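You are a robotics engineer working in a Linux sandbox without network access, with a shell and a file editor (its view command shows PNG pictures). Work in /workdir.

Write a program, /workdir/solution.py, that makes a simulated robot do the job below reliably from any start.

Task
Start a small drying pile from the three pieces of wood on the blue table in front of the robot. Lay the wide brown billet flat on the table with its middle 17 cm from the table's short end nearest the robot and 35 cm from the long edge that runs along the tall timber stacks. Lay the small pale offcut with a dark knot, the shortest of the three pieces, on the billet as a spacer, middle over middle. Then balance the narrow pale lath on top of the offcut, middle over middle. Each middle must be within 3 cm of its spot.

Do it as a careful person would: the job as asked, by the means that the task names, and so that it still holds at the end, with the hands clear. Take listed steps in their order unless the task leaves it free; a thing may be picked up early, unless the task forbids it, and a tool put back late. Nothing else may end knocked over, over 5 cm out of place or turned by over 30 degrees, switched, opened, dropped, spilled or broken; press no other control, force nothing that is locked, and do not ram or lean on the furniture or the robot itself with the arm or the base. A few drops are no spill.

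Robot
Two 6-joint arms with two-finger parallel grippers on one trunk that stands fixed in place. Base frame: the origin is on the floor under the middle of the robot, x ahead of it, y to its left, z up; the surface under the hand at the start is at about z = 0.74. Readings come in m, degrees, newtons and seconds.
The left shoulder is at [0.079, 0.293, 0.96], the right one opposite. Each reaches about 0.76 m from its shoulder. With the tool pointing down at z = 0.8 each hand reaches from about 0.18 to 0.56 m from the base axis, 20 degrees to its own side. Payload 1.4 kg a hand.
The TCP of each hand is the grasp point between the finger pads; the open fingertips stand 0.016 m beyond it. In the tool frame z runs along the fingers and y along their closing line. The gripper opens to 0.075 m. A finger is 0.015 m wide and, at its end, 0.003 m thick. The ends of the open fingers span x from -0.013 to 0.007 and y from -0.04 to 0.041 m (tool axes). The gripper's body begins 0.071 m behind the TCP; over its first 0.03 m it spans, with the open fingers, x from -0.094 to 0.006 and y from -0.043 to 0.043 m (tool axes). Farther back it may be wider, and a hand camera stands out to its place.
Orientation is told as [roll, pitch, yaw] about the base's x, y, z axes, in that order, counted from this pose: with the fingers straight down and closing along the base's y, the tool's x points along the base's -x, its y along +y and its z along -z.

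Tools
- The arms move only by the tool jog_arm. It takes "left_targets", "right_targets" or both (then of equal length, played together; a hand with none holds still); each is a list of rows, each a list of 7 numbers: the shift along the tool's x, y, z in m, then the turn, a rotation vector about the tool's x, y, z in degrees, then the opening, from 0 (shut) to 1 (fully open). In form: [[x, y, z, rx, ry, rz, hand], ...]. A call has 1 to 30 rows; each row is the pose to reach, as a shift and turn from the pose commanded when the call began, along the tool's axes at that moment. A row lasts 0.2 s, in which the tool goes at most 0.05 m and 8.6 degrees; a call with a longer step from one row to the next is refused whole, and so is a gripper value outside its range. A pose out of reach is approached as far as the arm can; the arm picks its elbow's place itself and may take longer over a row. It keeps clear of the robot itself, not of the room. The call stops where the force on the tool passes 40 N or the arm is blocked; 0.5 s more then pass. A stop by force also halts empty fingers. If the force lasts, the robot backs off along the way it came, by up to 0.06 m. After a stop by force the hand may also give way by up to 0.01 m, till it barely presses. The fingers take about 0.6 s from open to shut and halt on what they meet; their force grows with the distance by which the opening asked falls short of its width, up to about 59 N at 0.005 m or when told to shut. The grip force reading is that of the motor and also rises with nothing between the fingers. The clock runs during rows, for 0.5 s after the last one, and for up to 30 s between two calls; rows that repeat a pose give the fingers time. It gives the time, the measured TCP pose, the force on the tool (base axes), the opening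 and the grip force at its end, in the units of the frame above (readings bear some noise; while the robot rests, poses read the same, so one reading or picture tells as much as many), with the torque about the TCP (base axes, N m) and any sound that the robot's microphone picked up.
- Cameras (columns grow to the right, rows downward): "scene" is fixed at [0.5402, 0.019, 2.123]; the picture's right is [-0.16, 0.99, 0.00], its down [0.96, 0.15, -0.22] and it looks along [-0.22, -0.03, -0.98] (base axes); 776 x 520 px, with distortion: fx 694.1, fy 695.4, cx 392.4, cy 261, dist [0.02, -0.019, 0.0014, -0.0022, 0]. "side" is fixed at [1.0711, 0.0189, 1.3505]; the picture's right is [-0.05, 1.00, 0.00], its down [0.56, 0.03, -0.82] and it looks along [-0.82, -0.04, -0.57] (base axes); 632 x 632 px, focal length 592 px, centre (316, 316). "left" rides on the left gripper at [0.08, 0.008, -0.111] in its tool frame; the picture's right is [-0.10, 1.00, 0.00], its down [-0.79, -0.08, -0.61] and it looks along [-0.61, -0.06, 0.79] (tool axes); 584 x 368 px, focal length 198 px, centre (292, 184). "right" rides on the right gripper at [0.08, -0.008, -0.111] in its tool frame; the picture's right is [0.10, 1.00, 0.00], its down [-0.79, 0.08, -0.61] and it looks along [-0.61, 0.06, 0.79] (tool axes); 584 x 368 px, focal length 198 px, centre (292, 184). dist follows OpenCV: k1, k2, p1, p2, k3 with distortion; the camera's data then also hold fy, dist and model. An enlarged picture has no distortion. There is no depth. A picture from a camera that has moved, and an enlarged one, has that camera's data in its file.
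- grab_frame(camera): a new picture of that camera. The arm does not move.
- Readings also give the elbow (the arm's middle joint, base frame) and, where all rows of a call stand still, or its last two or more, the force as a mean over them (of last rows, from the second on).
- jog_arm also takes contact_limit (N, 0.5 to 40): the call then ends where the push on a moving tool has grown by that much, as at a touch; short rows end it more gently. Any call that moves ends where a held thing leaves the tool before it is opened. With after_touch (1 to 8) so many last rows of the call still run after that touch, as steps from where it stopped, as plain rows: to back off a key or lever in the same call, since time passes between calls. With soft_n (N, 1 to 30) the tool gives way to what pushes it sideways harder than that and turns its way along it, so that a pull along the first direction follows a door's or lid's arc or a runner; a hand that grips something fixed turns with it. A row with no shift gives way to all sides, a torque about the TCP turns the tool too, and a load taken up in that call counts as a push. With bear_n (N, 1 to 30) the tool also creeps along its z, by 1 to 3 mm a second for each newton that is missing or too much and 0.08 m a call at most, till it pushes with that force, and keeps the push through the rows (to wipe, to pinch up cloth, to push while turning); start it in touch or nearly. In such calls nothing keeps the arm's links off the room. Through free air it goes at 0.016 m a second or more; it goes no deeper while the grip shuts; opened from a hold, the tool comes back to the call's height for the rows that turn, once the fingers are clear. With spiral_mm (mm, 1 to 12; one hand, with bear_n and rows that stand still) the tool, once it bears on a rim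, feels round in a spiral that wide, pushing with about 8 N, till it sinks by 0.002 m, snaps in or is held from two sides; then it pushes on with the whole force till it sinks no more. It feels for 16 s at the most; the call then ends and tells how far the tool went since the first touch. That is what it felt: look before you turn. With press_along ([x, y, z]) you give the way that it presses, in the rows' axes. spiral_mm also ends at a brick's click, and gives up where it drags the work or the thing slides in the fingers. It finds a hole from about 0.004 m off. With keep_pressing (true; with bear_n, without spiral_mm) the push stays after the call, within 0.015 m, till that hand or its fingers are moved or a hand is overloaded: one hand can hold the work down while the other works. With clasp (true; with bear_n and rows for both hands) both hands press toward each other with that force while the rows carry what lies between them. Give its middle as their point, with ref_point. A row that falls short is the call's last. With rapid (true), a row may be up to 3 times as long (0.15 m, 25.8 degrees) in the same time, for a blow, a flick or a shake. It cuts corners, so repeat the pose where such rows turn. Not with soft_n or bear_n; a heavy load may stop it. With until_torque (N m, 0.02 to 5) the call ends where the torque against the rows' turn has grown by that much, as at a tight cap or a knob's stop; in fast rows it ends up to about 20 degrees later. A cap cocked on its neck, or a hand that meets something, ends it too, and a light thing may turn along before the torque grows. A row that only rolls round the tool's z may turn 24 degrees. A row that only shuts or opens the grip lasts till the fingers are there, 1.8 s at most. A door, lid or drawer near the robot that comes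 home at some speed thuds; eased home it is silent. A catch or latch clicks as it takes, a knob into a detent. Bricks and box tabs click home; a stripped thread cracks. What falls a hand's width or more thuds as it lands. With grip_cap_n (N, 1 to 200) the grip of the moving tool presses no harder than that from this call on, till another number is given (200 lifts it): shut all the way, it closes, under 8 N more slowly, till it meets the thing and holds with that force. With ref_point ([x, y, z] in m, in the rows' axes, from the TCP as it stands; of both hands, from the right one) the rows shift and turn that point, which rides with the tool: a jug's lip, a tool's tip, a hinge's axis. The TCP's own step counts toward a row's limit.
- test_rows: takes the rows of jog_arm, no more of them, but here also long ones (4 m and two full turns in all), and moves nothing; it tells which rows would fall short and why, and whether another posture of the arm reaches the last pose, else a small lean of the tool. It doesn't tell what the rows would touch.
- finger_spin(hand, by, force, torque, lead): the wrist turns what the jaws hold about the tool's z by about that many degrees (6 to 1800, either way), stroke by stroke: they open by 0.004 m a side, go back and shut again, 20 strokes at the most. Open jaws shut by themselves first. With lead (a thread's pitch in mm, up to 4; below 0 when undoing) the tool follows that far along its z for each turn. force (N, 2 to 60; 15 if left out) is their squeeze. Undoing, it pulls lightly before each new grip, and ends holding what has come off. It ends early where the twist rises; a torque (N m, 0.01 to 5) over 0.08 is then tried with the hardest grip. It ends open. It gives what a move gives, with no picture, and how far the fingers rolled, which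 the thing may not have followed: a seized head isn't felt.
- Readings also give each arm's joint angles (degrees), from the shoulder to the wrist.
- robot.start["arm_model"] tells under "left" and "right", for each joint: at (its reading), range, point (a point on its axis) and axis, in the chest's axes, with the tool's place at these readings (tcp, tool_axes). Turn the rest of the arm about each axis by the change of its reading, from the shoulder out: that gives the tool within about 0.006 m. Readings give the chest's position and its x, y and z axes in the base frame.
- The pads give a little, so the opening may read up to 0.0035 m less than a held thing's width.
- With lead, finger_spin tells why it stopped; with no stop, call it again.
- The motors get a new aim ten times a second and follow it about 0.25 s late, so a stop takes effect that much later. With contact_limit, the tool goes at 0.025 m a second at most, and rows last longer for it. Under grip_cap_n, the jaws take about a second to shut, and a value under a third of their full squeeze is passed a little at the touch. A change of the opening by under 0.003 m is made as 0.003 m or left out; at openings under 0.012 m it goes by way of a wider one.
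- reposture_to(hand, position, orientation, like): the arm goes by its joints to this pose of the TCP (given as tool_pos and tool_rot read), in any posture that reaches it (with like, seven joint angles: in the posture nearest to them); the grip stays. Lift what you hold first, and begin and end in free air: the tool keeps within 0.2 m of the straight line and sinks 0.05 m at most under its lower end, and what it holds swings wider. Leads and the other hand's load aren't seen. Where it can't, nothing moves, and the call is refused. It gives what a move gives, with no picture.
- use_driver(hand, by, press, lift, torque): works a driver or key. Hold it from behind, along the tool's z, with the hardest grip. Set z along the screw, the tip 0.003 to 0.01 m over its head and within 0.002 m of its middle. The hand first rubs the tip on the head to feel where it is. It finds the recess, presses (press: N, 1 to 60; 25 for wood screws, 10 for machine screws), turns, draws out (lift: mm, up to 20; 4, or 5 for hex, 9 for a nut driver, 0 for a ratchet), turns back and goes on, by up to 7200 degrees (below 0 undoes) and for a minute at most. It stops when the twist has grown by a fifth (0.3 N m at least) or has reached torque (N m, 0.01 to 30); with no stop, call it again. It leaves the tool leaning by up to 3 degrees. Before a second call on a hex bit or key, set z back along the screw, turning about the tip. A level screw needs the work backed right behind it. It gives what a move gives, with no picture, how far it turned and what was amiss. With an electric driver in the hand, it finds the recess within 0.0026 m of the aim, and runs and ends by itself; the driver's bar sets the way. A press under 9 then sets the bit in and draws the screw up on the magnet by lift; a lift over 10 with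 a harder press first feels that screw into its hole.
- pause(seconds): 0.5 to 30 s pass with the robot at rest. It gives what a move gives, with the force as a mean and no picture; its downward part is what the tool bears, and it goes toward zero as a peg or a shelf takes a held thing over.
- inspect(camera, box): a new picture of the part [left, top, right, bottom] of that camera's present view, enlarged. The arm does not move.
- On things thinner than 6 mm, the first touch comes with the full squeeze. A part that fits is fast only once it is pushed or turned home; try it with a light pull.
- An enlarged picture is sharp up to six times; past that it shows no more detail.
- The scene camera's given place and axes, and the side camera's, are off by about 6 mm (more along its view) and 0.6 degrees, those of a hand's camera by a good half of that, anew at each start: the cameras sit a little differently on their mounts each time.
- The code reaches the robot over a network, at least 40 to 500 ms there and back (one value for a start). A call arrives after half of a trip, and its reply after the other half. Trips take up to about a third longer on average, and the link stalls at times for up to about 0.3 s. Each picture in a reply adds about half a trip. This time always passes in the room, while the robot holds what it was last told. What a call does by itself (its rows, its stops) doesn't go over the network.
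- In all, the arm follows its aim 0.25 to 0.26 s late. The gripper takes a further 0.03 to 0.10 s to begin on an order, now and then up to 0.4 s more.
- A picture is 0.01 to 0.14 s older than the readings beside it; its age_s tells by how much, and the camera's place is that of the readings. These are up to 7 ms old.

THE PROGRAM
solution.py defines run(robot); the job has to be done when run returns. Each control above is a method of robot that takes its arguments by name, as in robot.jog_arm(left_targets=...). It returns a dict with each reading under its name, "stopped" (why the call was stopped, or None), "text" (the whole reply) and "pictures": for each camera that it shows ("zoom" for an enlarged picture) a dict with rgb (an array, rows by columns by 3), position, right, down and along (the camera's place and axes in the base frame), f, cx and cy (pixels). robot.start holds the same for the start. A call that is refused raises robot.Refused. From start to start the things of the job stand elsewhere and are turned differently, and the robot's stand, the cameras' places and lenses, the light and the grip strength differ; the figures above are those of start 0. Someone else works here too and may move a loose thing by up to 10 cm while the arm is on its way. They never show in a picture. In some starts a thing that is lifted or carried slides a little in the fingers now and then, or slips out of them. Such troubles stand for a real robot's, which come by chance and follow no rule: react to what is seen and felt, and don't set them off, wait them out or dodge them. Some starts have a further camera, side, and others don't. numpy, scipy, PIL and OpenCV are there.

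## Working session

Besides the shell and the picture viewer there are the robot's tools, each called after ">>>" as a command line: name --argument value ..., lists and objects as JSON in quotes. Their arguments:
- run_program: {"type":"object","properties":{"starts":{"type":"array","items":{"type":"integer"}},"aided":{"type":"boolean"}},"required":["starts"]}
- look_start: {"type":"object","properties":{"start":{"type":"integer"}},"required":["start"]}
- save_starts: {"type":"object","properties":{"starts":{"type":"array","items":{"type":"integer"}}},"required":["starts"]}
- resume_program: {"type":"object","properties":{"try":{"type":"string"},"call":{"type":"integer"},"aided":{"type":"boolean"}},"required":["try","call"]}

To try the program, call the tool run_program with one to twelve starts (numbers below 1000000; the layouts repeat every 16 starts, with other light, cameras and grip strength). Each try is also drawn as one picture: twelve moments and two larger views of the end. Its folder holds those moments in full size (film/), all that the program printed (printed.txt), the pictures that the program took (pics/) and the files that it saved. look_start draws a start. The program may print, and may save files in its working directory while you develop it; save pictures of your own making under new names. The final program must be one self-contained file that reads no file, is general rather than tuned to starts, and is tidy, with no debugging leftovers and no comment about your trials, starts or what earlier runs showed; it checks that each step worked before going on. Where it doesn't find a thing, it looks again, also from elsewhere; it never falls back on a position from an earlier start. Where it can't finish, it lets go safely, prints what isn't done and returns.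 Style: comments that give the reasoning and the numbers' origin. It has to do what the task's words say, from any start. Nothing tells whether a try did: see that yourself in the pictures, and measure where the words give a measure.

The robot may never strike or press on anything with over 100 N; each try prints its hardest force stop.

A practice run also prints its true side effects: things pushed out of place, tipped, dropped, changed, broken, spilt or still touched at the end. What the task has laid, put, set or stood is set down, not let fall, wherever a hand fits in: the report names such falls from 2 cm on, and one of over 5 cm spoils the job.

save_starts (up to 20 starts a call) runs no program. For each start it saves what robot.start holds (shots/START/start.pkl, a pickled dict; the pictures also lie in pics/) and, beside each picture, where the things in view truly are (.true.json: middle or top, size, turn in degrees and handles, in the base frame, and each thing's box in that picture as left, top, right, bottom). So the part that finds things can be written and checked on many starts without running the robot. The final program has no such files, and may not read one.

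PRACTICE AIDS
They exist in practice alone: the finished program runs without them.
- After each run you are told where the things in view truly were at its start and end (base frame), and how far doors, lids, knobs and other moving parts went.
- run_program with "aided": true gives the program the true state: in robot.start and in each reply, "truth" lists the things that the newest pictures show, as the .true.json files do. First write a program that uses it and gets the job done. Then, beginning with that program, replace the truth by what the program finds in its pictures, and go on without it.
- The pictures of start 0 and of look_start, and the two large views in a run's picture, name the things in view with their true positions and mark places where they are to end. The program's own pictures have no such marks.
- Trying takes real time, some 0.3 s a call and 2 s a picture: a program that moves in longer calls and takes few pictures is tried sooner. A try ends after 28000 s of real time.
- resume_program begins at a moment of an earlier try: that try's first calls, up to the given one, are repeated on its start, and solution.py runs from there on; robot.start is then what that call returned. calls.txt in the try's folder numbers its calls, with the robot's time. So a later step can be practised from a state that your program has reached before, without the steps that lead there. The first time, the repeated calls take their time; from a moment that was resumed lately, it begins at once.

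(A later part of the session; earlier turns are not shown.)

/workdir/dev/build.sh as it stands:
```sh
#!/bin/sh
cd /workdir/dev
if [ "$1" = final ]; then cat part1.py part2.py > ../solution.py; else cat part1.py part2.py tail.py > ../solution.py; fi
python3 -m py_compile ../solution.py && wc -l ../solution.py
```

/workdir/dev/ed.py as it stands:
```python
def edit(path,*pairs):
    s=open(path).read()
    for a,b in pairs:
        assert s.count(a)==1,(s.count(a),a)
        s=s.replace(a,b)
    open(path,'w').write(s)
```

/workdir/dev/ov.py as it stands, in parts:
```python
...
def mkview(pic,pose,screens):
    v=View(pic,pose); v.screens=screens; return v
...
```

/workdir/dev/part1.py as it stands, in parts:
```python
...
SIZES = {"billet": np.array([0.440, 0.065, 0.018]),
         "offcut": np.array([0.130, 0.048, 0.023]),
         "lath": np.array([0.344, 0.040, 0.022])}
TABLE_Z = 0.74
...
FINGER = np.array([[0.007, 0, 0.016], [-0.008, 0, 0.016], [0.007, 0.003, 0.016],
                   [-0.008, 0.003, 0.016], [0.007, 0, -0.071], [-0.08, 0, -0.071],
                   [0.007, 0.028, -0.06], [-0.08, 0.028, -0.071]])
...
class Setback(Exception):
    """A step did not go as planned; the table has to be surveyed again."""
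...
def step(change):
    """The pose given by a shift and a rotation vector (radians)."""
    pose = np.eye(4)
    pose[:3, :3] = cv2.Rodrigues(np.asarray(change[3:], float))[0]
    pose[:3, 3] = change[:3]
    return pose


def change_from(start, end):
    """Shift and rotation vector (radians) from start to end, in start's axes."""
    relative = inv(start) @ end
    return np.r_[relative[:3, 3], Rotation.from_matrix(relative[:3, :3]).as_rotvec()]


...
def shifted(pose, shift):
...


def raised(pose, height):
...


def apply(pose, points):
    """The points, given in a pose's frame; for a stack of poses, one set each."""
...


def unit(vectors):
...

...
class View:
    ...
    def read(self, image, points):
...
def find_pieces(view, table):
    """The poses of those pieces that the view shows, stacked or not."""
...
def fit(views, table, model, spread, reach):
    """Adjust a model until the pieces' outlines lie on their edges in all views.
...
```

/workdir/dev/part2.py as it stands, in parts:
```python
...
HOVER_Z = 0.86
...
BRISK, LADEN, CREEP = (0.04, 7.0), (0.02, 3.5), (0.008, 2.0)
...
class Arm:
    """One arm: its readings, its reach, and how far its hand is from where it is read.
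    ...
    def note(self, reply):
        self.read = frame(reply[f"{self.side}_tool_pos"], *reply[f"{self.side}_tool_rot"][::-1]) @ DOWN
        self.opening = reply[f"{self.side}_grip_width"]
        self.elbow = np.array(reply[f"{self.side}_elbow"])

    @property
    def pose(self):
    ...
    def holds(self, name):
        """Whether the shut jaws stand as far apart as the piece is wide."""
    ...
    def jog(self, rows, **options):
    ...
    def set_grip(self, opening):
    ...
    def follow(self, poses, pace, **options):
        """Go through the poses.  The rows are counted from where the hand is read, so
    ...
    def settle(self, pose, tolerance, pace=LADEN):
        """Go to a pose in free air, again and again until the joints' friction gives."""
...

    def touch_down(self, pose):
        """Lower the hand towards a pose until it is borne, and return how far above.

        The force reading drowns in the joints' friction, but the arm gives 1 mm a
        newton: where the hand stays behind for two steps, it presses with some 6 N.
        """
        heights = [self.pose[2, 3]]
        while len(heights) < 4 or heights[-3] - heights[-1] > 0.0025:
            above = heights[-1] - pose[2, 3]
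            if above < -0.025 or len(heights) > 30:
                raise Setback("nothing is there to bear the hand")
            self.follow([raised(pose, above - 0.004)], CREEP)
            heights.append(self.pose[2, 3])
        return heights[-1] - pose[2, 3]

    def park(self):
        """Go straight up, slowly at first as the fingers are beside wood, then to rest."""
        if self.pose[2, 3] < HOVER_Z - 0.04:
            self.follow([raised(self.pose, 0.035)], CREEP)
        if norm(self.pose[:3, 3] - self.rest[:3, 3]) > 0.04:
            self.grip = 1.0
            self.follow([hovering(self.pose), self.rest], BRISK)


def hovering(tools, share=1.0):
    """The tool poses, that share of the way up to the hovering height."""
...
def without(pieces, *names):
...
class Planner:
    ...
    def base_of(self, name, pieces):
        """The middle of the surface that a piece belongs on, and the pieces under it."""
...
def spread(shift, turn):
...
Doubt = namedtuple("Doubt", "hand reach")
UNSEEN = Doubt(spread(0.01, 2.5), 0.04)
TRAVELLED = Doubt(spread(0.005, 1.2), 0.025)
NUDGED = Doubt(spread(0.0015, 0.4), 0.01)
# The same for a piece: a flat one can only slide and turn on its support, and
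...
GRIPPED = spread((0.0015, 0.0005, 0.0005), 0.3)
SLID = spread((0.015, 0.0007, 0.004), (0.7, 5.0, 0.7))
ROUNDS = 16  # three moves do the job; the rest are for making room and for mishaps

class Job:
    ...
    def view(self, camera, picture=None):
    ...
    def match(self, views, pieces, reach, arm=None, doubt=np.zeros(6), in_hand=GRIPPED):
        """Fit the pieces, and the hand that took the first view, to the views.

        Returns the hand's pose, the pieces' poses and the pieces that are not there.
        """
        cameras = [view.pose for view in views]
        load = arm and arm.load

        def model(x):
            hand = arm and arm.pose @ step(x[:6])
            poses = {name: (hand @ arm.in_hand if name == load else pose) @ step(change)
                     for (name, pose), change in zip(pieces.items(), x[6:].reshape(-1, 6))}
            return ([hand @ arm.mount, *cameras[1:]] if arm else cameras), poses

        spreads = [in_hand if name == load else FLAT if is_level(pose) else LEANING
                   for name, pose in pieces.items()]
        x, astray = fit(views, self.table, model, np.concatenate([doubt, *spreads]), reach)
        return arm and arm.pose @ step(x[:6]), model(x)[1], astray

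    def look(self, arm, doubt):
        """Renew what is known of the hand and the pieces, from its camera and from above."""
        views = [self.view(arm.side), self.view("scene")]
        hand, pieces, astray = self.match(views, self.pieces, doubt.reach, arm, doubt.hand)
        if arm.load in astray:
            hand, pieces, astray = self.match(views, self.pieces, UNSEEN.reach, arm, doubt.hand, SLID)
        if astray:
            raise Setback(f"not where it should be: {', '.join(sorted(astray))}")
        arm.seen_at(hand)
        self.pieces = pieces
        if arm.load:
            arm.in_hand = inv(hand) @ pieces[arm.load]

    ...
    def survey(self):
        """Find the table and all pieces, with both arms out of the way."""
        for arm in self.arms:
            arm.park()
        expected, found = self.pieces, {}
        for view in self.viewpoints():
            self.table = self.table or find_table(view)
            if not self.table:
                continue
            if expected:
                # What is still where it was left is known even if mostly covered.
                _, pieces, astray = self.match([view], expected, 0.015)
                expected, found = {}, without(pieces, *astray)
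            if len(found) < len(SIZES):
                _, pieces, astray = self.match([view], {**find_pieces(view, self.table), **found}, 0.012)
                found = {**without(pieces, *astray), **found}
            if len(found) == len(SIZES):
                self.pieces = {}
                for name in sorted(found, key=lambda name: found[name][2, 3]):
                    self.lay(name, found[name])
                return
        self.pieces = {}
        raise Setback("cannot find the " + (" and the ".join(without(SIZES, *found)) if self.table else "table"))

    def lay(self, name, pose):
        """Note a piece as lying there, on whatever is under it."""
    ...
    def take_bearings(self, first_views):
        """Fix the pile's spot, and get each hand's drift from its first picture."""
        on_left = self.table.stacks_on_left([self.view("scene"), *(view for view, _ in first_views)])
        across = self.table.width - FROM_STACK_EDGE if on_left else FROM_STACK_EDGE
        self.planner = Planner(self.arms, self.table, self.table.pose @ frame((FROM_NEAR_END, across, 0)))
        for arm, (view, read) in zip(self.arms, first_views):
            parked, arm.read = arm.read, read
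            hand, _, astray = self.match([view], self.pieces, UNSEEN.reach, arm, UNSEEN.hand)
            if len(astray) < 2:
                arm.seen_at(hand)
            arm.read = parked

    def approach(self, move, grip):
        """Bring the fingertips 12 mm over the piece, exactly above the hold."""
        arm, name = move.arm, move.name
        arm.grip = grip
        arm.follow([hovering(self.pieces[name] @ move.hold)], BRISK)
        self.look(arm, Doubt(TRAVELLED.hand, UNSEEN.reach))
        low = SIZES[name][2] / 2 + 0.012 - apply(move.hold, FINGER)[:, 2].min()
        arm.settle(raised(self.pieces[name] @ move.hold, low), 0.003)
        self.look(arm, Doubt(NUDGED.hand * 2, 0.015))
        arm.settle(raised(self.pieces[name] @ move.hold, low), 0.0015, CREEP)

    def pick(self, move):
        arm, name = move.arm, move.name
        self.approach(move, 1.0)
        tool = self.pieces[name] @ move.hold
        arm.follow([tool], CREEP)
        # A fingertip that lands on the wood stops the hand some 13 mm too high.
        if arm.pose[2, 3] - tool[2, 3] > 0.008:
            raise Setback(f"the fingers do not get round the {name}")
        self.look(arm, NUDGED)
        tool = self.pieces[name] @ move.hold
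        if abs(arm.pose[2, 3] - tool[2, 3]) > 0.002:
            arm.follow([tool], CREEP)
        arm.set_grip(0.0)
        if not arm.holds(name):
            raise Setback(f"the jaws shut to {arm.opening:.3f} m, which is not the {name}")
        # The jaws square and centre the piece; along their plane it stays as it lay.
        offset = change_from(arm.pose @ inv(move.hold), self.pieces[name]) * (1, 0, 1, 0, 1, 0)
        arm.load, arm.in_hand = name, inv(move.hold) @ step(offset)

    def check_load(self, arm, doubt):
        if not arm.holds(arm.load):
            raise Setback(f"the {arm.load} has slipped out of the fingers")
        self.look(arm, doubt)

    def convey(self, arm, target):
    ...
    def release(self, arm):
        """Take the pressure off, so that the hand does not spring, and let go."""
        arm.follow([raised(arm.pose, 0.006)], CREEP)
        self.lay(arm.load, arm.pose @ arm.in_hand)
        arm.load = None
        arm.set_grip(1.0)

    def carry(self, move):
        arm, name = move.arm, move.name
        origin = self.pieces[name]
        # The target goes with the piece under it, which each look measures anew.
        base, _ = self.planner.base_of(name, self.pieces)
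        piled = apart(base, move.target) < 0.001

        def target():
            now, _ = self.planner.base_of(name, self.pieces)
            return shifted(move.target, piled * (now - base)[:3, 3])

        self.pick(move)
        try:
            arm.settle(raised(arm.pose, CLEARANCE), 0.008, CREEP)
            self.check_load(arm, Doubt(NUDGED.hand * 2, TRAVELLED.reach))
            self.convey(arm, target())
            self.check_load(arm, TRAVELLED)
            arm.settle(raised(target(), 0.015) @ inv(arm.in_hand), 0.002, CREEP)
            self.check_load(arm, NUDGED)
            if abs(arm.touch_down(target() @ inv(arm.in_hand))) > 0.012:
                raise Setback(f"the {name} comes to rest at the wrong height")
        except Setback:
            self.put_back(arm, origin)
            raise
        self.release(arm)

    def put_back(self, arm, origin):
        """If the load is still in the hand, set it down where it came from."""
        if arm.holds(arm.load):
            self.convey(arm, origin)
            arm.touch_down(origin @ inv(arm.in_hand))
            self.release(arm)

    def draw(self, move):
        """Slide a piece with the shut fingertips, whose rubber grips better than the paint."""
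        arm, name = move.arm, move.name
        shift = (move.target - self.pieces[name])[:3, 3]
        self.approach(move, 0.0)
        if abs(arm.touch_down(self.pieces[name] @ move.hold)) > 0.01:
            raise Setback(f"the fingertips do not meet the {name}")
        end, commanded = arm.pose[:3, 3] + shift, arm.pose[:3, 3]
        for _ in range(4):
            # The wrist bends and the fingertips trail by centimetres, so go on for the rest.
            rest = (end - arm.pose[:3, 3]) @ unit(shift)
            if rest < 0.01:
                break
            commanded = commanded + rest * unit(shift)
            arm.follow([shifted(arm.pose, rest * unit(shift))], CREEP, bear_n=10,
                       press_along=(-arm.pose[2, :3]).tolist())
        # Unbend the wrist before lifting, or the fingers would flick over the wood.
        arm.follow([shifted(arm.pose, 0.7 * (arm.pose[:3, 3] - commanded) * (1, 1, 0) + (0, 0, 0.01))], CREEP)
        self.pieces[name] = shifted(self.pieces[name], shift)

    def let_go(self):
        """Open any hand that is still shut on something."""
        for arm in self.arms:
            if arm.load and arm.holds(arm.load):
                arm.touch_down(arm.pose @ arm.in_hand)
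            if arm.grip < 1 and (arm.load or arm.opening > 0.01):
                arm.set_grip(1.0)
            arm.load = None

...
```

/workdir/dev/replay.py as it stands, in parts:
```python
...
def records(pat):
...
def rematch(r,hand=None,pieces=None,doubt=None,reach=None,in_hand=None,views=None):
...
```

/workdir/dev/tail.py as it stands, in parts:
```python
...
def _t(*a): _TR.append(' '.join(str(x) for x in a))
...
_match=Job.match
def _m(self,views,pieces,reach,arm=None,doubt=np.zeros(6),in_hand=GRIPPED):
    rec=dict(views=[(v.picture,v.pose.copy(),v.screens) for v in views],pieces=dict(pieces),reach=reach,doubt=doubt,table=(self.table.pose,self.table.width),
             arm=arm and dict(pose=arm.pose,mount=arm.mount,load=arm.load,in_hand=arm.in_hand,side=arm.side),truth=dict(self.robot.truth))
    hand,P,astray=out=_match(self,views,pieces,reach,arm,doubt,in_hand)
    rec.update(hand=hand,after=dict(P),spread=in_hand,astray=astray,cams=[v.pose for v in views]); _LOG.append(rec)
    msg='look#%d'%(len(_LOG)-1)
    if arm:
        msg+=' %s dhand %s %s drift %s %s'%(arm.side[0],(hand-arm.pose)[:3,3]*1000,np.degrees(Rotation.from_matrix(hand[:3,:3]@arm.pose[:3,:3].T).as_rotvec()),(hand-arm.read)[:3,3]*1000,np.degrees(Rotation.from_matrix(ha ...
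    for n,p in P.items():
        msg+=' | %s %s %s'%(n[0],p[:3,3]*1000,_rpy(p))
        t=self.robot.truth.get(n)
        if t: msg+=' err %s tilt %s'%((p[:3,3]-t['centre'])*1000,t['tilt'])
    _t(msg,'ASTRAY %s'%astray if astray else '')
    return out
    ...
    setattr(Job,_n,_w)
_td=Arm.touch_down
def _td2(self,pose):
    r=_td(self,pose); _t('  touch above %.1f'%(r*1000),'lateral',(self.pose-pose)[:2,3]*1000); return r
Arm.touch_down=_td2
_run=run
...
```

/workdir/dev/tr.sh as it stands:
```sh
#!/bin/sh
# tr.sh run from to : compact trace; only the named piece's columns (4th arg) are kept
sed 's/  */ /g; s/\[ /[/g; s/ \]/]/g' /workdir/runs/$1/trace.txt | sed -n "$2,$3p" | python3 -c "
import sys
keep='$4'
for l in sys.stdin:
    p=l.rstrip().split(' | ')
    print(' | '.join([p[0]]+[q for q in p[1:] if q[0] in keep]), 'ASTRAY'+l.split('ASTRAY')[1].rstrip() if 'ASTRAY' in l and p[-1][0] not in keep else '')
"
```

```bash
cd /workdir/dev; python3 - <<'EOF'
from ed import edit
s=open('part2.py').read()
a=s.index('    def touch_down(self, pose):'); b=s.index('    def park(self):')
s=s[:a]+'''    def lower(self, pose, depth=0.0):
        """Go down to a pose, or so far below it, unless the hand is borne before.

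        Each step of 4 mm also takes out the sideways wander of the last one.  The arm
        gives about 1 mm a newton, so a touch shows as steps that do not get on.  The
        joints' friction can swallow four such steps too, but reads under 3 N.
        Returns how far above the pose the hand ends.
        """
        heights = [self.pose[2, 3] - pose[2, 3]]
        while heights[-1] > 0.0015 - depth:
            stuck = [len(heights) > steps and heights[-1 - steps] - heights[-1] < 0.003 for steps in (2, 6)]
            if stuck[1] or (stuck[0] and self.push > 4):
                # Take the pressure off, or the hand would spring when the jaws move.
                self.follow([raised(self.pose, 0.008)], CREEP)
                break
            self.follow([raised(pose, max(heights[-1] - 0.004, -depth - 0.001))], CREEP)
            heights.append(self.pose[2, 3] - pose[2, 3])
        return heights[-1]

    def slide(self, shift, axes, push):
        """Shift the command level while pressing down.  The wrist bends under this, so
        the rows are given in the axes that the tool had before."""
        count = min(int(norm(shift) / CREEP[0]) + 1, 29)
        rows = [[*(shift @ axes * row / count).tolist(), 0.0, 0.0, 0.0, self.grip] for row in range(1, count + 1)]
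        self.jog(rows + rows[-1:], bear_n=push, press_along=(-axes[2]).tolist())

'''+s[b:]
a=s.index('    def approach(self, move, grip):'); b=s.index('    def check_load(')
s=s[:a]+'''    def approach(self, move, grip):
        """Bring the fingertips to 2 cm over the piece, looking on the way."""
        arm, name = move.arm, move.name
        arm.grip = grip
        arm.follow([hovering(self.pieces[name] @ move.hold)], BRISK)
        self.look(arm, Doubt(TRAVELLED.hand, UNSEEN.reach), name)
        low = SIZES[name][2] / 2 + 0.02 - apply(move.hold, FINGER)[:, 2].min()
        arm.follow([raised(self.pieces[name] @ move.hold, low)], LADEN)
        self.look(arm, NUDGED, name)

    def pick(self, move):
        arm, name = move.arm, move.name
        self.approach(move, 1.0)
        for _ in range(3):
            # A fingertip that lands on the wood stops the hand at least 12 mm too high.
            if arm.lower(self.pieces[name] @ move.hold) < 0.007:
                break
            arm.follow([raised(arm.pose, 0.025)], CREEP)
            self.look(arm, NUDGED, name)
        else:
            raise Setback(f"the fingers do not get round the {name}")
        self.look(arm, NUDGED, name)
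        arm.set_grip(0.0)
        if not arm.holds(name):
            raise Setback(f"the jaws shut to {arm.opening:.3f} m, which is not the {name}")
        # The jaws square and centre the piece; along their plane it stays as it lay.
        offset = change_from(arm.pose @ inv(move.hold), self.pieces[name]) * (1, 0, 1, 0, 1, 0)
        arm.load, arm.in_hand = name, inv(move.hold) @ step(offset)

'''+s[b:]
a=s.index('    def draw(self, move):'); b=s.index('    def let_go(self):')
s=s[:a]+'''    def draw(self, move):
        """Slide a piece with the shut fingertips, whose rubber grips better than the paint."""
        arm, name = move.arm, move.name
        shift = (move.target - self.pieces[name])[:3, 3]
        self.approach(move, 0.0)
        if abs(arm.lower(self.pieces[name] @ move.hold, FEELING_DEPTH)) > 0.01:
            raise Setback(f"the fingertips do not meet the {name}")
        start, heading, commanded = arm.pose, unit(shift), 0.0
        for _ in range(4):
            # The fingertips trail the command by centimetres, so go on for the rest.
            rest = norm(shift) - (arm.pose - start)[:3, 3] @ heading
            if rest < 0.01:
                break
            arm.slide(rest * heading, start[:3, :3], 10)
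            commanded += rest
        # Unbend the wrist before lifting, or the fingers would flick over the wood.
        arm.slide(((arm.pose - start)[:3, 3] @ heading - commanded) * heading, start[:3, :3], 4)
        self.pieces[name] = shifted(self.pieces[name], shift)

'''+s[b:]
open('part2.py','w').write(s)
edit('part2.py',
('''        self.elbow = np.array(reply[f"{self.side}_elbow"])
''','''        self.elbow = np.array(reply[f"{self.side}_elbow"])
        self.push = reply[f"{self.side}_force"][2]
'''),
('''        Returns the hand's pose, the pieces' poses and the pieces that are not there.''','''        Returns the hand's pose, the pieces' poses and the pieces absent in each view.'''),
('''        x, astray = fit(''','''        x, absent = fit('''),("model(x)[1], astray","model(x)[1], absent"),
('''    def look(self, arm, doubt):
        """Renew what is known of the hand and the pieces, from its camera and from above."""
        views = [self.view(arm.side), self.view("scene")]
        hand, pieces, astray = self.match(views, self.pieces, doubt.reach, arm, doubt.hand)
        if arm.load in astray:
            hand, pieces, astray = self.match(views, self.pieces, UNSEEN.reach, arm, doubt.hand, SLID)
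        if astray:
''','''    def look(self, arm, doubt, *concerned):
        """Renew what is known of the hand and the pieces, from its camera and from above."""
        views = [self.view(arm.side), self.view("scene")]
        hand, pieces, (near, above) = self.match(views, self.pieces, doubt.reach, arm, doubt.hand)
        if arm.load in near | above:
            hand, pieces, (near, above) = self.match(views, self.pieces, UNSEEN.reach, arm, doubt.hand, SLID)
        # The hand's camera sees the farther pieces too poorly to overrule the one above.
        astray = above | (near & {arm.load, *concerned})
        if astray:
'''),
("_, pieces, astray = self.match([view], expected, 0.015)","_, pieces, (absent,) = self.match([view], expected, 0.015)"),
("expected, found = {}, without(pieces, *astray)","expected, found = {}, without(pieces, *absent)"),
('''                _, pieces, astray = self.match([view], {**find_pieces(view, self.table), **found}, 0.012)
                found = {**without(pieces, *astray), **found}''','''                _, pieces, (absent,) = self.match([view], {**find_pieces(view, self.table), **found}, 0.015)
                found = {**without(pieces, *absent), **found}'''),
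("hand, _, astray = self.match([view], self.pieces, UNSEEN.reach, arm, UNSEEN.hand)\n            if len(astray) < 2:","hand, _, (absent,) = self.match([view], self.pieces, UNSEEN.reach, arm, UNSEEN.hand)\n            if len(absent) < 2:"),
("NUDGED = Doubt(spread(0.0015, 0.4), 0.01)","NUDGED = Doubt(spread(0.003, 0.6), 0.015)"),
("ROUNDS = 16","FEELING_DEPTH = 0.02  # how far below its expected height a surface is still felt for\nROUNDS = 16"),
('''    def check_load(self, arm, doubt):''','''    def check_load(self, arm, doubt, *concerned):'''),
('''        self.look(arm, doubt)
''','''        self.look(arm, doubt, *concerned)
'''),
('''        """Take the pressure off, so that the hand does not spring, and let go."""
        arm.follow([raised(arm.pose, 0.006)], CREEP)
''',''),
('''        base, _ = self.planner.base_of(name, self.pieces)
        piled''','''        base, under = self.planner.base_of(name, self.pieces)
        piled'''),
("self.check_load(arm, Doubt(NUDGED.hand * 2, TRAVELLED.reach))","self.check_load(arm, NUDGED)"),
('''            self.check_load(arm, TRAVELLED)
            arm.settle(raised(target(), 0.015) @ inv(arm.in_hand), 0.002, CREEP)
            self.check_load(arm, NUDGED)
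            if abs(arm.touch_down(target() @ inv(arm.in_hand))) > 0.012:
''','''            self.check_load(arm, TRAVELLED, *under)
            arm.lower(raised(target(), 0.012) @ inv(arm.in_hand))
            self.check_load(arm, NUDGED, *under)
            if abs(arm.lower(target() @ inv(arm.in_hand), FEELING_DEPTH)) > 0.012:
'''),
("arm.touch_down(origin @ inv(arm.in_hand))","arm.lower(origin @ inv(arm.in_hand), FEELING_DEPTH)"),
("arm.touch_down(arm.pose @ arm.in_hand)","arm.lower(arm.pose, HOVER_Z - TABLE_Z)"),
)
edit('tail.py',("hand,P,astray=out=_match(self,views,pieces,reach,arm,doubt,in_hand)","hand,P,astray=out=_match(self,views,pieces,reach,arm,doubt,in_hand); astray=astray if any(astray) else None"),
('''_td=Arm.touch_down
def _td2(self,pose):
    r=_td(self,pose); _t('  touch above %.1f'%(r*1000),'lateral',(self.pose-pose)[:2,3]*1000); return r
Arm.touch_down=_td2''','''_td=Arm.lower
def _td2(self,pose,depth=0.0):
    r=_td(self,pose,depth); _t('  touch' if depth else '  lower','above %.1f'%(r*1000),'lateral',(self.pose-pose)[:2,3]*1000); return r
Arm.lower=_td2'''))
EOF
./build.sh
```

```text
1272 ../solution.py
```

>>> run_program --starts '[3,1,6,10,13,15]' --aided true

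```text
start 3: the program ran to its end; ended at 279 s after 204 calls; force stops 0; side effects: none; picture: runs/010_start3/film.png
truly, at the start (base frame, m): wide wooden billet middle [0.235, -0.136, 0.749], turned 180.0 degrees; far table top top [0.37, -0.13, 0.74], turned 90.0 degrees; wooden offcut middle [0.261, 0.174, 0.751], turned 90.0 degrees; short pale lath middle [0.467, -0.302, 0.751], turned 90.0 degrees
truly, at the end (base frame, m): wide wooden billet middle [0.373, -0.123, 0.749], turned 180.0 degrees; far table top top [0.37, -0.13, 0.74], turned 90.0 degrees; wooden offcut middle [0.373, -0.126, 0.77], turned -76.0 degrees; short pale lath middle [0.372, -0.126, 0.792], turned 0.0 degrees
carry lath right 0 0; draw billet right draw 10; carry billet right 0 0; carry offcut left 0 10; carry lath right 180 0; The pile stands.
clock 278.4

start 1: the program ran to its end; ended at 184 s after 142 calls; force stops 0; side effects: none; picture: runs/010_start1/film.png
truly, at the start (base frame, m): wide wooden billet middle [0.311, 0.023, 0.749], turned 180.0 degrees; far table top top [0.32, -0.08, 0.74], turned 90.0 degrees; wooden offcut middle [0.464, 0.176, 0.751], turned 90.0 degrees; short pale lath middle [0.456, -0.27, 0.751], turned 90.0 degrees
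truly, at the end (base frame, m): wide wooden billet middle [0.322, -0.076, 0.749], turned 150.0 degrees; far table top top [0.32, -0.08, 0.74], turned 90.0 degrees; wooden offcut middle [0.322, -0.078, 0.77], turned 60.0 degrees; short pale lath middle [0.322, -0.08, 0.792], turned 150.0 degrees
carry billet right 0 0; carry offcut left 0 0; carry lath right 0 0; The pile stands.
clock 183.3

start 6: the program ran to its end; ended at 160 s after 135 calls; force stops 0; side effects: none; picture: runs/010_start6/film.png
truly, at the start (base frame, m): wide wooden billet middle [0.248, -0.122, 0.749], turned 180.0 degrees; far table top top [0.37, -0.13, 0.74], turned 90.0 degrees; wooden offcut middle [0.313, 0.162, 0.751], turned 90.0 degrees; short pale lath middle [0.437, -0.423, 0.751], turned 90.0 degrees
truly, at the end (base frame, m): wide wooden billet middle [0.371, -0.124, 0.749], turned 180.0 degrees; far table top top [0.37, -0.13, 0.74], turned 90.0 degrees; wooden offcut middle [0.374, -0.127, 0.77], turned 74.0 degrees; short pale lath middle [0.372, -0.125, 0.792], turned -180.0 degrees
carry billet right 0 0; carry offcut left 0 -18; carry lath right 0 0; The pile stands.
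clock 160.1

start 10: the program ran to its end; ended at 235 s after 195 calls; force stops 0; side effects: none; picture: runs/010_start10/film.png
truly, at the start (base frame, m): wide wooden billet middle [0.34, 0.1, 0.749], turned 180.0 degrees; far table top top [0.47, 0.02, 0.74], turned 90.0 degrees; wooden offcut middle [0.463, 0.282, 0.751], turned 90.0 degrees; short pale lath middle [0.609, -0.277, 0.751], turned 90.0 degrees
truly, at the end (base frame, m): wide wooden billet middle [0.471, 0.025, 0.749], turned -155.0 degrees; far table top top [0.47, 0.02, 0.74], turned 90.0 degrees; wooden offcut middle [0.477, 0.021, 0.77], turned 115.0 degrees; short pale lath middle [0.477, 0.022, 0.792], turned 175.0 degrees
carry billet left 180 -18; carry offcut left 0 -10; Looking again: the offcut comes to rest at the wrong height.
carry offcut left 0 -18; carry lath right 0 -25; The pile stands.
clock 234.6

start 13: the program ran to its end; ended at 169 s after 147 calls; force stops 0; side effects: none; picture: runs/010_start13/film.png
truly, at the start (base frame, m): wide wooden billet middle [0.317, -0.018, 0.749], turned 180.0 degrees; far table top top [0.42, -0.03, 0.74], turned 90.0 degrees; wooden offcut middle [0.425, 0.264, 0.751], turned 90.0 degrees; short pale lath middle [0.569, -0.161, 0.751], turned 90.0 degrees
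truly, at the end (base frame, m): wide wooden billet middle [0.419, -0.028, 0.749], turned 140.0 degrees; far table top top [0.42, -0.03, 0.74], turned 90.0 degrees; wooden offcut middle [0.418, -0.029, 0.77], turned 50.0 degrees; short pale lath middle [0.419, -0.028, 0.792], turned 140.0 degrees
carry billet left 180 0; carry offcut left 0 -18; carry lath right 0 -18; The pile stands.
clock 168.8

start 15: the program ran to its end; ended at 218 s after 161 calls; force stops 0; side effects: none; picture: runs/010_start15/film.png
truly, at the start (base frame, m): wide wooden billet middle [0.235, -0.031, 0.749], turned 180.0 degrees; far table top top [0.37, -0.08, 0.74], turned 90.0 degrees; wooden offcut middle [0.433, 0.197, 0.751], turned 90.0 degrees; short pale lath middle [0.518, -0.247, 0.751], turned 90.0 degrees
truly, at the end (base frame, m): wide wooden billet middle [0.37, -0.079, 0.749], turned 150.0 degrees; far table top top [0.37, -0.08, 0.74], turned 90.0 degrees; wooden offcut middle [0.37, -0.082, 0.77], turned 60.0 degrees; short pale lath middle [0.37, -0.084, 0.792], turned 150.0 degrees
draw billet right draw 10; carry billet right 0 0; carry offcut left 0 -10; carry lath right 0 -10; The pile stands.
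clock 217.1
```

```bash
cd /workdir/dev; cat > summ.py <<'EOF'
import sys,glob,re
for f in sorted(glob.glob(f'/workdir/runs/{sys.argv[1]}/trace.txt')):
    out=[]; F=0
    for l in open(f):
        l=re.sub(r'\s+',' ',l.strip())
        if l.startswith('=='): out.append('\n   '+l.split("'")[1][0]+('D' if 'draw' in l else ''))
        m=re.match(r'(touch|lower) above (\S+) lateral \[(.*)\]',l)
        if m: x=[float(v) for v in m[3].split()]; out.append('%s%s/%.1f'%(m[1][0],m[2],(x[0]**2+x[1]**2)**.5))
        m=re.search(r' F \[(.*?)\]',l)
        if m: F=max(F,float(m[1].split(',')[2]))
        if l.startswith('!!'): out.append(l[:70])
        if 'ASTRAY' in l: out.append(l.split()[0]+l.split('ASTRAY')[1].replace('set()','-'))
        if 'SOUND' in l: out.append('SOUND')
    print(f.split('/')[-2],'Fz',F,' '.join(out).replace('\n',' ;') )
EOF
python3 summ.py '010*'; n=$(grep -n '!!' ../runs/010_start10/trace.txt | head -1 | cut -d: -f1); m=$(grep -n '== carry (.offcut' ../runs/010_start10/trace.txt | head -1 | cut -d: -f1); ./tr.sh 010_start10 $((m+14)) $((n-8)) o | cut -c1-200
```

```text
010_start1 Fz 6.2  ;   b l-0.0/1.3 l-0.6/0.6 t-2.0/0.5  ;   o l0.5/1.6 l-1.6/1.9 t-0.3/0.5  ;   l l-1.1/0.4 l1.5/1.7 t-1.5/0.8
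010_start10 Fz 6.0  ;   b l0.7/0.2 l-1.0/0.2 t6.8/1.4  ;   o l-0.6/0.7 l1.3/1.5 t12.9/0.8 t11.6/0.9 !! Setback('the offcut comes to rest at the wrong height')  ;   o l-2.1/3.3 l-2.7/1.7 t4.8/1.8  ;   l l0.5/0.3 l-0.7/1.9 t6.4/1.6
010_start13 Fz 7.2  ;   b l-1.4/0.7 l-0.1/3.1 t-1.6/0.8  ;   o l-1.0/0.7 l1.0/3.3 t-0.3/0.6  ;   l l0.7/2.0 l-1.9/1.1 t-0.4/0.9
010_start15 Fz 11.2  ;   bD t-1.9/1.2  ;   b l0.5/1.9 l0.1/2.9 t5.0/1.5  ;   o l-0.6/1.4 l-0.9/2.0 t0.2/1.3  ;   l l-1.8/1.5 l-0.6/1.4 t-0.8/0.2
010_start3 Fz 14.0  ;   l l1.3/2.9 l0.2/1.1 t2.3/2.3  ;   bD t-1.4/1.7  ;   b l-2.1/2.1 l-0.1/2.8 t-3.2/1.7  ;   o l-0.9/0.4 l-6.4/4.6 t0.1/2.5  ;   l l-3.2/2.0 l-1.8/0.9 t-0.6/1.3
010_start6 Fz 4.7  ;   b l-0.5/1.6 l0.7/1.2 t2.8/1.5  ;   o l0.0/0.3 l-2.1/0.4 t1.5/0.3  ;   l l-0.3/1.7 l-0.5/0.4 t-0.5/0.3
 jog 89.6 l 2 [2. 0.8 3.4] [-0. 0.3 0.1 1.] -> [463.3 281. 763.6] [-1.0, -9.2, 2.2] F [-0.2, 0.5, 1.8] w 0.0749 0.0 
 lower above -0.6 lateral [-0.7 -0.1] 
look#12 l dhand [0.2 -1.5 0.2] [0.1 0.2 -0.] drift [8. 12.1 -0.2] [1.1 -0.5 -1.2] | o [471.9 294.3 751.5] [0. -0. 0.9] err [8.9 12.3 0.5] tilt 0 
 jog 91.6 l 2 [0. 0. 0.] [0. 0. 0. 0.] -> [463.5 280.7 763.2] [-1.0, -9.2, 2.2] F [0.3, -0.6, 1.9] w 0.0473 53.2 
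 jog 93.2 l 5 [-4. -0.4 -24.7] [-0. -0. -0. 0.] -> [454.8 281.1 772.9] [-0.8, -7.3, 2.1] F [0.0, 0.3, -3.0] w 0.0473 53.6 
 jog 94.7 l 4 [-10.6 -0.9 -14.1] [0.2 -1.9 -0.1 0.] -> [464.2 281.4 788.7] [-1.0, -8.8, 2.3] F [1.2, 0.0, -3.1] w 0.0473 53.1 
look#13 l dhand [-0.3 -0.8 -0.2] [0.1 0. -0.1] drift [7.7 11.3 -0.4] [1.1 -0.5 -1.3] | o [472. 292.9 776.8] [0.2 0.4 0.9] err [9. 11.9 0.8] tilt 1 
 jog 99.7 l 18 [-3. -257.2 -13.1] [-4. -0.4 -24.7 0.] -> [479.2 25.4 820.4] [-1.9, -10.1, 27.2] F [-5.1, 5.0, -1.0] w 0.047 50.5 
look#14 l dhand [1.1 1.7 1.4] [-0. 0. 0.2] drift [8.7 13. 1.] [1.1 -0.4 -1.1] | o [488. 38.2 810.] [-0.9 -1.3 25.9] err [8. 12.2 14.] tilt 6 
 jog 101.5 l 2 [6.1 0.1 3.] [-0.9 1.3 0.1 0.] -> [476.9 24.3 816.3] [-0.8, -9.3, 27.5] F [-1.7, 2.3, -0.1] w 0.047 50.6 
 jog 102.5 l 2 [3.4 0.1 3.5] [0.1 0.5 0.4 0.] -> [475.5 22.4 814.6] [-0.9, -9.0, 27.3] F [0.9, -0.2, 0.6] w 0.047 50.8 
 jog 103.5 l 2 [1.3 1.2 3.8] [-0. 0.2 0.2 0.] -> [471.5 24. 805.7] [-0.4, -8.4, 27.1] F [-6.9, 4.8, 0.0] w 0.047 50.7 
 jog 104.6 l 2 [-1.5 -2.1 4.3] [0.4 -0.4 0.1 0.] -> [474.5 22.3 804.] [-0.9, -8.8, 27.1] F [-3.7, 2.2, -0.8] w 0.047 50.5 
 jog 105.6 l 2 [0.4 0.8 4.] [-0.1 -0. 0. 0.] -> [476.3 21.4 802.] [-1.3, -9.1, 27.1] F [0.5, -0.4, 0.2] w 0.047 50.4 
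 jog 106.6 l 2 [1.6 2.5 3.7] [-0.5 0.3 0. 0.] -> [474.5 22.9 797.6] [-0.8, -8.8, 26.9] F [-0.2, 0.8, 1.3] w 0.047 51.8 
 jog 107.7 l 2 [0.6 0.3 3.9] [0. -0. -0.2 0.] -> [474.7 22.8 797.] [-0.8, -8.8, 26.9] F [2.6, -2.2, 2.0] w 0.047 50.9 
 jog 108.7 l 2 [0.8 0.5 3.9] [0. -0. -0.2 0.] -> [475. 22.5 795.7] [-1.0, -9.0, 26.8] F [5.6, -1.9, 3.8] w 0.047 50.6 
 jog 109.7 l 2 [0.9 0.9 3.9] [-0.2 0.2 -0.3 0.] -> [475.9 23. 793.3] [-1.1, -9.2, 26.9] F [5.2, -3.1, 4.7] w 0.047 51.0 
 lower above 1.3 lateral [1.5 -0.1] 
look#15 l dhand [0.1 0.8 0.1] [0. -0. -0.] drift [8.8 13.8 1.1] [1.2 -0.4 -1.1] | o [483.9 36. 782.8] [-0.2 -0.4 25.7] err [8.9 12. 12.8] tilt 0 
 jog 111.6 l 2 [1.8 0.3 3.8] [-0.2 0.4 -0.2 0.] -> [475.5 22.8 793.2] [-1.3, -9.2, 27.0] F [-1.1, 1.6, 4.0] w 0.047 50.2 
 jog 112.6 l 2 [1.4 0.3 3.8] [-0.5 0.4 -0.1 0.] -> [475.5 22.8 792.9] [-1.2, -9.2, 27.0] F [0.5, 0.3, 5.3] w 0.047 50.4 
 jog 113.8 l 3 [-1.3 -0.2 -7.9] [0. -0. -0. 0.] -> [475.4 22.9 793.2] [-1.2, -9.1, 27.1] F [-4.6, 3.9, 2.9] w 0.047 51.0 
 touch above 12.9 lateral [0.7 0.3] 
 jog 118.1 l 18 [-108. 237.6 0.4] [4. 0.4 24.9 0.] -> [451.5 283. 788.2] [-0.2, -6.0, 2.5] F [4.7, -0.4, -2.1] w 0.047 51.0 
 jog 119.3 l 3 [-10.9 -0.1 5.2] [1.1 -3.2 0.7 0.] -> [463.5 282.7 784.7] [-1.1, -9.4, 1.7] F [4.4, -0.3, -1.5] w 0.047 50.7 
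 jog 120.3 l 2 [1.2 0.7 3.8] [0. 0.1 -0.1 0.] -> [463.2 283.5 783.4] [-1.1, -9.5, 1.7] F [1.5, -0.1, -1.7] w 0.047 51.0 
 jog 121.3 l 2 [1. -0.1 3.9] [0. 0.2 -0.1 0.] -> [464.7 283.5 782.7] [-1.5, -9.9, 1.8] F [-1.1, -0.7, 0.4] w 0.047 50.8 
 jog 122.3 l 2 [2.5 0. 3.6] [-0.3 0.6 -0.1 0.] -> [464.2 283.4 782.1] [-1.3, -9.8, 1.7] F [-3.4, -1.0, -0.3] w 0.047 50.9 
```

```bash
cd /workdir/dev; python3 ov.py 010_start10 13:0 14:0 7:0 6:0; cat > t_ih.py <<'EOF'
from replay import *
import sys
PR={'tight':GRIPPED,'mid':spread((0.005,0.0007,0.004),(0.5,2,0.5)),'loose':spread((0.012,0.001,0.01),(0.7,5,0.7))}
for run,i,r in records(sys.argv[1]):
    a=r['arm']
    if not a or not a['load']: continue
    n=a['load']; T=r['truth']; o=[k for k in r['after'] if k!=n]
    off=np.mean([r['after'][k][:3,3]-T[k]['centre'] for k in o],0)*(1,1,0)
    vs=[mkview(*v) for v in r['views']]; out=[]
    for k,sp in PR.items():
        for v,rv in zip(vs,r['views']): v.pose=rv[1]
        h,P,ab=rematch(r,in_hand=sp,views=vs,reach=0.025)
        e=(P[n][:3,3]-T[n]['centre']-off)*1000
        out.append('%5.1f %5.1f t%4.1f%s'%(norm(e[:2]),e[2],np.degrees(np.arccos(min(1,P[n][2,2]))),'!' if any(ab) else ' '))
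    print(run[9:],i,n[0],'tilt',T[n]['tilt'],' | '.join(out))
EOF
python3 t_ih.py '010_start1*'
```

```text
1 6 b tilt 1   2.1   0.9 t 1.3  |   2.0   1.3 t 1.2  |   2.0   1.7 t 1.1 
1 7 b tilt 1   2.4  -0.5 t 0.4  |   2.3  -0.9 t 0.2  |   2.2  -1.1 t 0.1 
1 8 b tilt 0   1.8  -1.6 t 0.1  |   1.7  -1.7 t 0.3  |   1.6  -1.8 t 0.3 
1 13 o tilt 0   4.4   0.6 t 0.3  |   4.6   0.8 t 0.5  |   4.6   0.8 t 0.6 
1 14 o tilt 3   1.6  -0.4 t 2.2  |   1.6  -0.7 t 2.5  |   1.6  -0.9 t 2.8 
1 15 o tilt 0   1.3   0.4 t 0.3  |   1.4   0.4 t 0.2  |   1.4   0.1 t 0.3 
1 20 l tilt 0   3.5  -0.1 t 0.2  |   3.5  -0.5 t 0.3  |   3.5  -0.7 t 0.3 
1 21 l tilt 1   0.8  -0.9 t 0.5  |   1.2  -0.7 t 0.5  |   1.6  -1.1 t 0.7 
1 22 l tilt 0   1.0  -0.4 t 0.3  |   1.1   0.2 t 0.3  |   1.1   0.9 t 0.6 
10 6 b tilt 0   3.2   1.8 t 0.5  |   3.3   1.5 t 0.7  |   3.2   1.5 t 0.8 
10 7 b tilt 1   2.0   7.6 t 0.8  |   2.8   0.8 t 0.3  |   3.0  -0.1 t 0.4 
10 8 b tilt 1   2.5   7.2 t 0.1  |   2.3   1.1 t 0.7  |   2.3   0.4 t 0.5 
10 13 o tilt 1   5.1   0.8 t 0.5  |   5.2   0.8 t 0.4  |   5.2   0.7 t 0.3 
10 14 o tilt 6   6.5  14.0 t 1.6  |   6.9   8.4 t 1.6  |   5.2   2.7 t 5.2 
10 15 o tilt 0   5.5  12.8 t 0.5  |   5.4   4.0 t 0.7  |   5.0   2.2 t 0.2 
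10 20 o tilt 0   4.8   0.3 t 0.3  |   5.1   0.6 t 0.3  |   5.1   0.6 t 0.3 
10 21 o tilt 2   6.7   4.6 t 1.3  |   6.2   2.6 t 1.5  |   6.0   2.0 t 1.8 
10 22 o tilt 0   8.4   4.7 t 0.5  |   7.9   3.0 t 0.5  |   7.6   2.4 t 0.5 
10 27 l tilt 0   4.9   1.8 t 0.4  |   4.8   1.9 t 0.5  |   4.7   1.7 t 0.5 
10 28 l tilt 2   0.2   7.2 t 2.2  |   1.0   1.5 t 2.2  |   1.5  -1.7 t 1.9 
10 29 l tilt 1   0.3   8.1 t 0.8  |   1.1   3.1 t 0.7  |   1.1  -0.7 t 0.8 
13 6 b tilt 1   1.6   1.6 t 0.8  |   2.0   2.2 t 1.1  |   2.2   2.2 t 1.3 
13 7 b tilt 1   0.9  -1.1 t 1.3  |   0.9  -1.3 t 1.5  |   0.9  -1.2 t 1.6 
13 8 b tilt 1   0.4  -0.4 t 0.8  |   0.4  -0.1 t 0.9  |   0.2   0.5 t 1.0 
13 13 o tilt 0   4.4  -0.5 t 0.4  |   4.4  -0.7 t 0.3  |   4.4  -0.8 t 0.3 
13 14 o tilt 2   2.0   0.6 t 2.6  |   1.8  -0.3 t 2.9  |   1.8  -0.5 t 3.0 
13 15 o tilt 1   1.6  -0.2 t 1.0  |   1.4  -0.9 t 1.0  |   1.3  -1.1 t 1.2 
13 20 l tilt 1   1.8   0.4 t 1.4  |   1.9   0.2 t 1.4  |   1.9   0.2 t 1.4 
13 21 l tilt 2   1.9  -0.0 t 1.7  |   1.8   0.2 t 1.8  |   1.7  -0.3 t 2.1 
13 22 l tilt 0   1.3  -0.1 t 0.5  |   1.4   0.5 t 0.7  |   1.6   1.0 t 1.2 
15 9 b tilt 0   2.0   1.4 t 0.2  |   2.2   1.1 t 0.6  |   2.3   0.8 t 0.7 
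15 10 b tilt 2   1.9   5.4 t 1.3  |   1.8   1.5 t 1.8  |   1.9   0.5 t 2.0 
15 11 b tilt 1   1.8   6.2 t 0.6  |   1.6   2.9 t 0.2  |   1.7   2.1 t 0.3 
15 16 o tilt 0   1.5   0.0 t 0.1  |   1.4   0.4 t 0.1  |   1.3   0.4 t 0.2 
15 17 o tilt 2   2.4   0.7 t 2.5  |   2.4   0.6 t 2.7  |   2.4   0.5 t 2.9 
15 18 o tilt 1   3.9  -0.1 t 0.3  |   3.9  -0.0 t 0.2  |   3.9  -0.0 t 0.1 
15 23 l tilt 1   0.9   0.3 t 1.0  |   0.9   0.2 t 1.1  |   1.0   0.1 t 1.1 
15 24 l tilt 1   0.8   0.2 t 1.1  |   0.6   0.5 t 1.2  |   0.6   0.5 t 1.2 
15 25 l tilt 0   0.6  -0.5 t 0.2  |   0.7   0.2 t 0.3  |   0.8   0.8 t 0.1 Traceback (most recent call last):
  File "/workdir/dev/ov.py", line 33, in <module>
    im,info=overlay(rec,k); ims.append(im); lab.append(f'{i}:{k}'); print(i,k,info,rec['astray'])
            ~~~~~~~^^^^^^^
  File "/workdir/dev/ov.py", line 19, in overlay
    info[n]=(int(e.sides.sum()),int(e.sides[e.sharp][close].sum()),int(e.ends.sum()),int(e.ends[e.sharp][close].sum()))
                 ^^^^^^^
AttributeError: 'Edges' object has no attribute 'sides'
```

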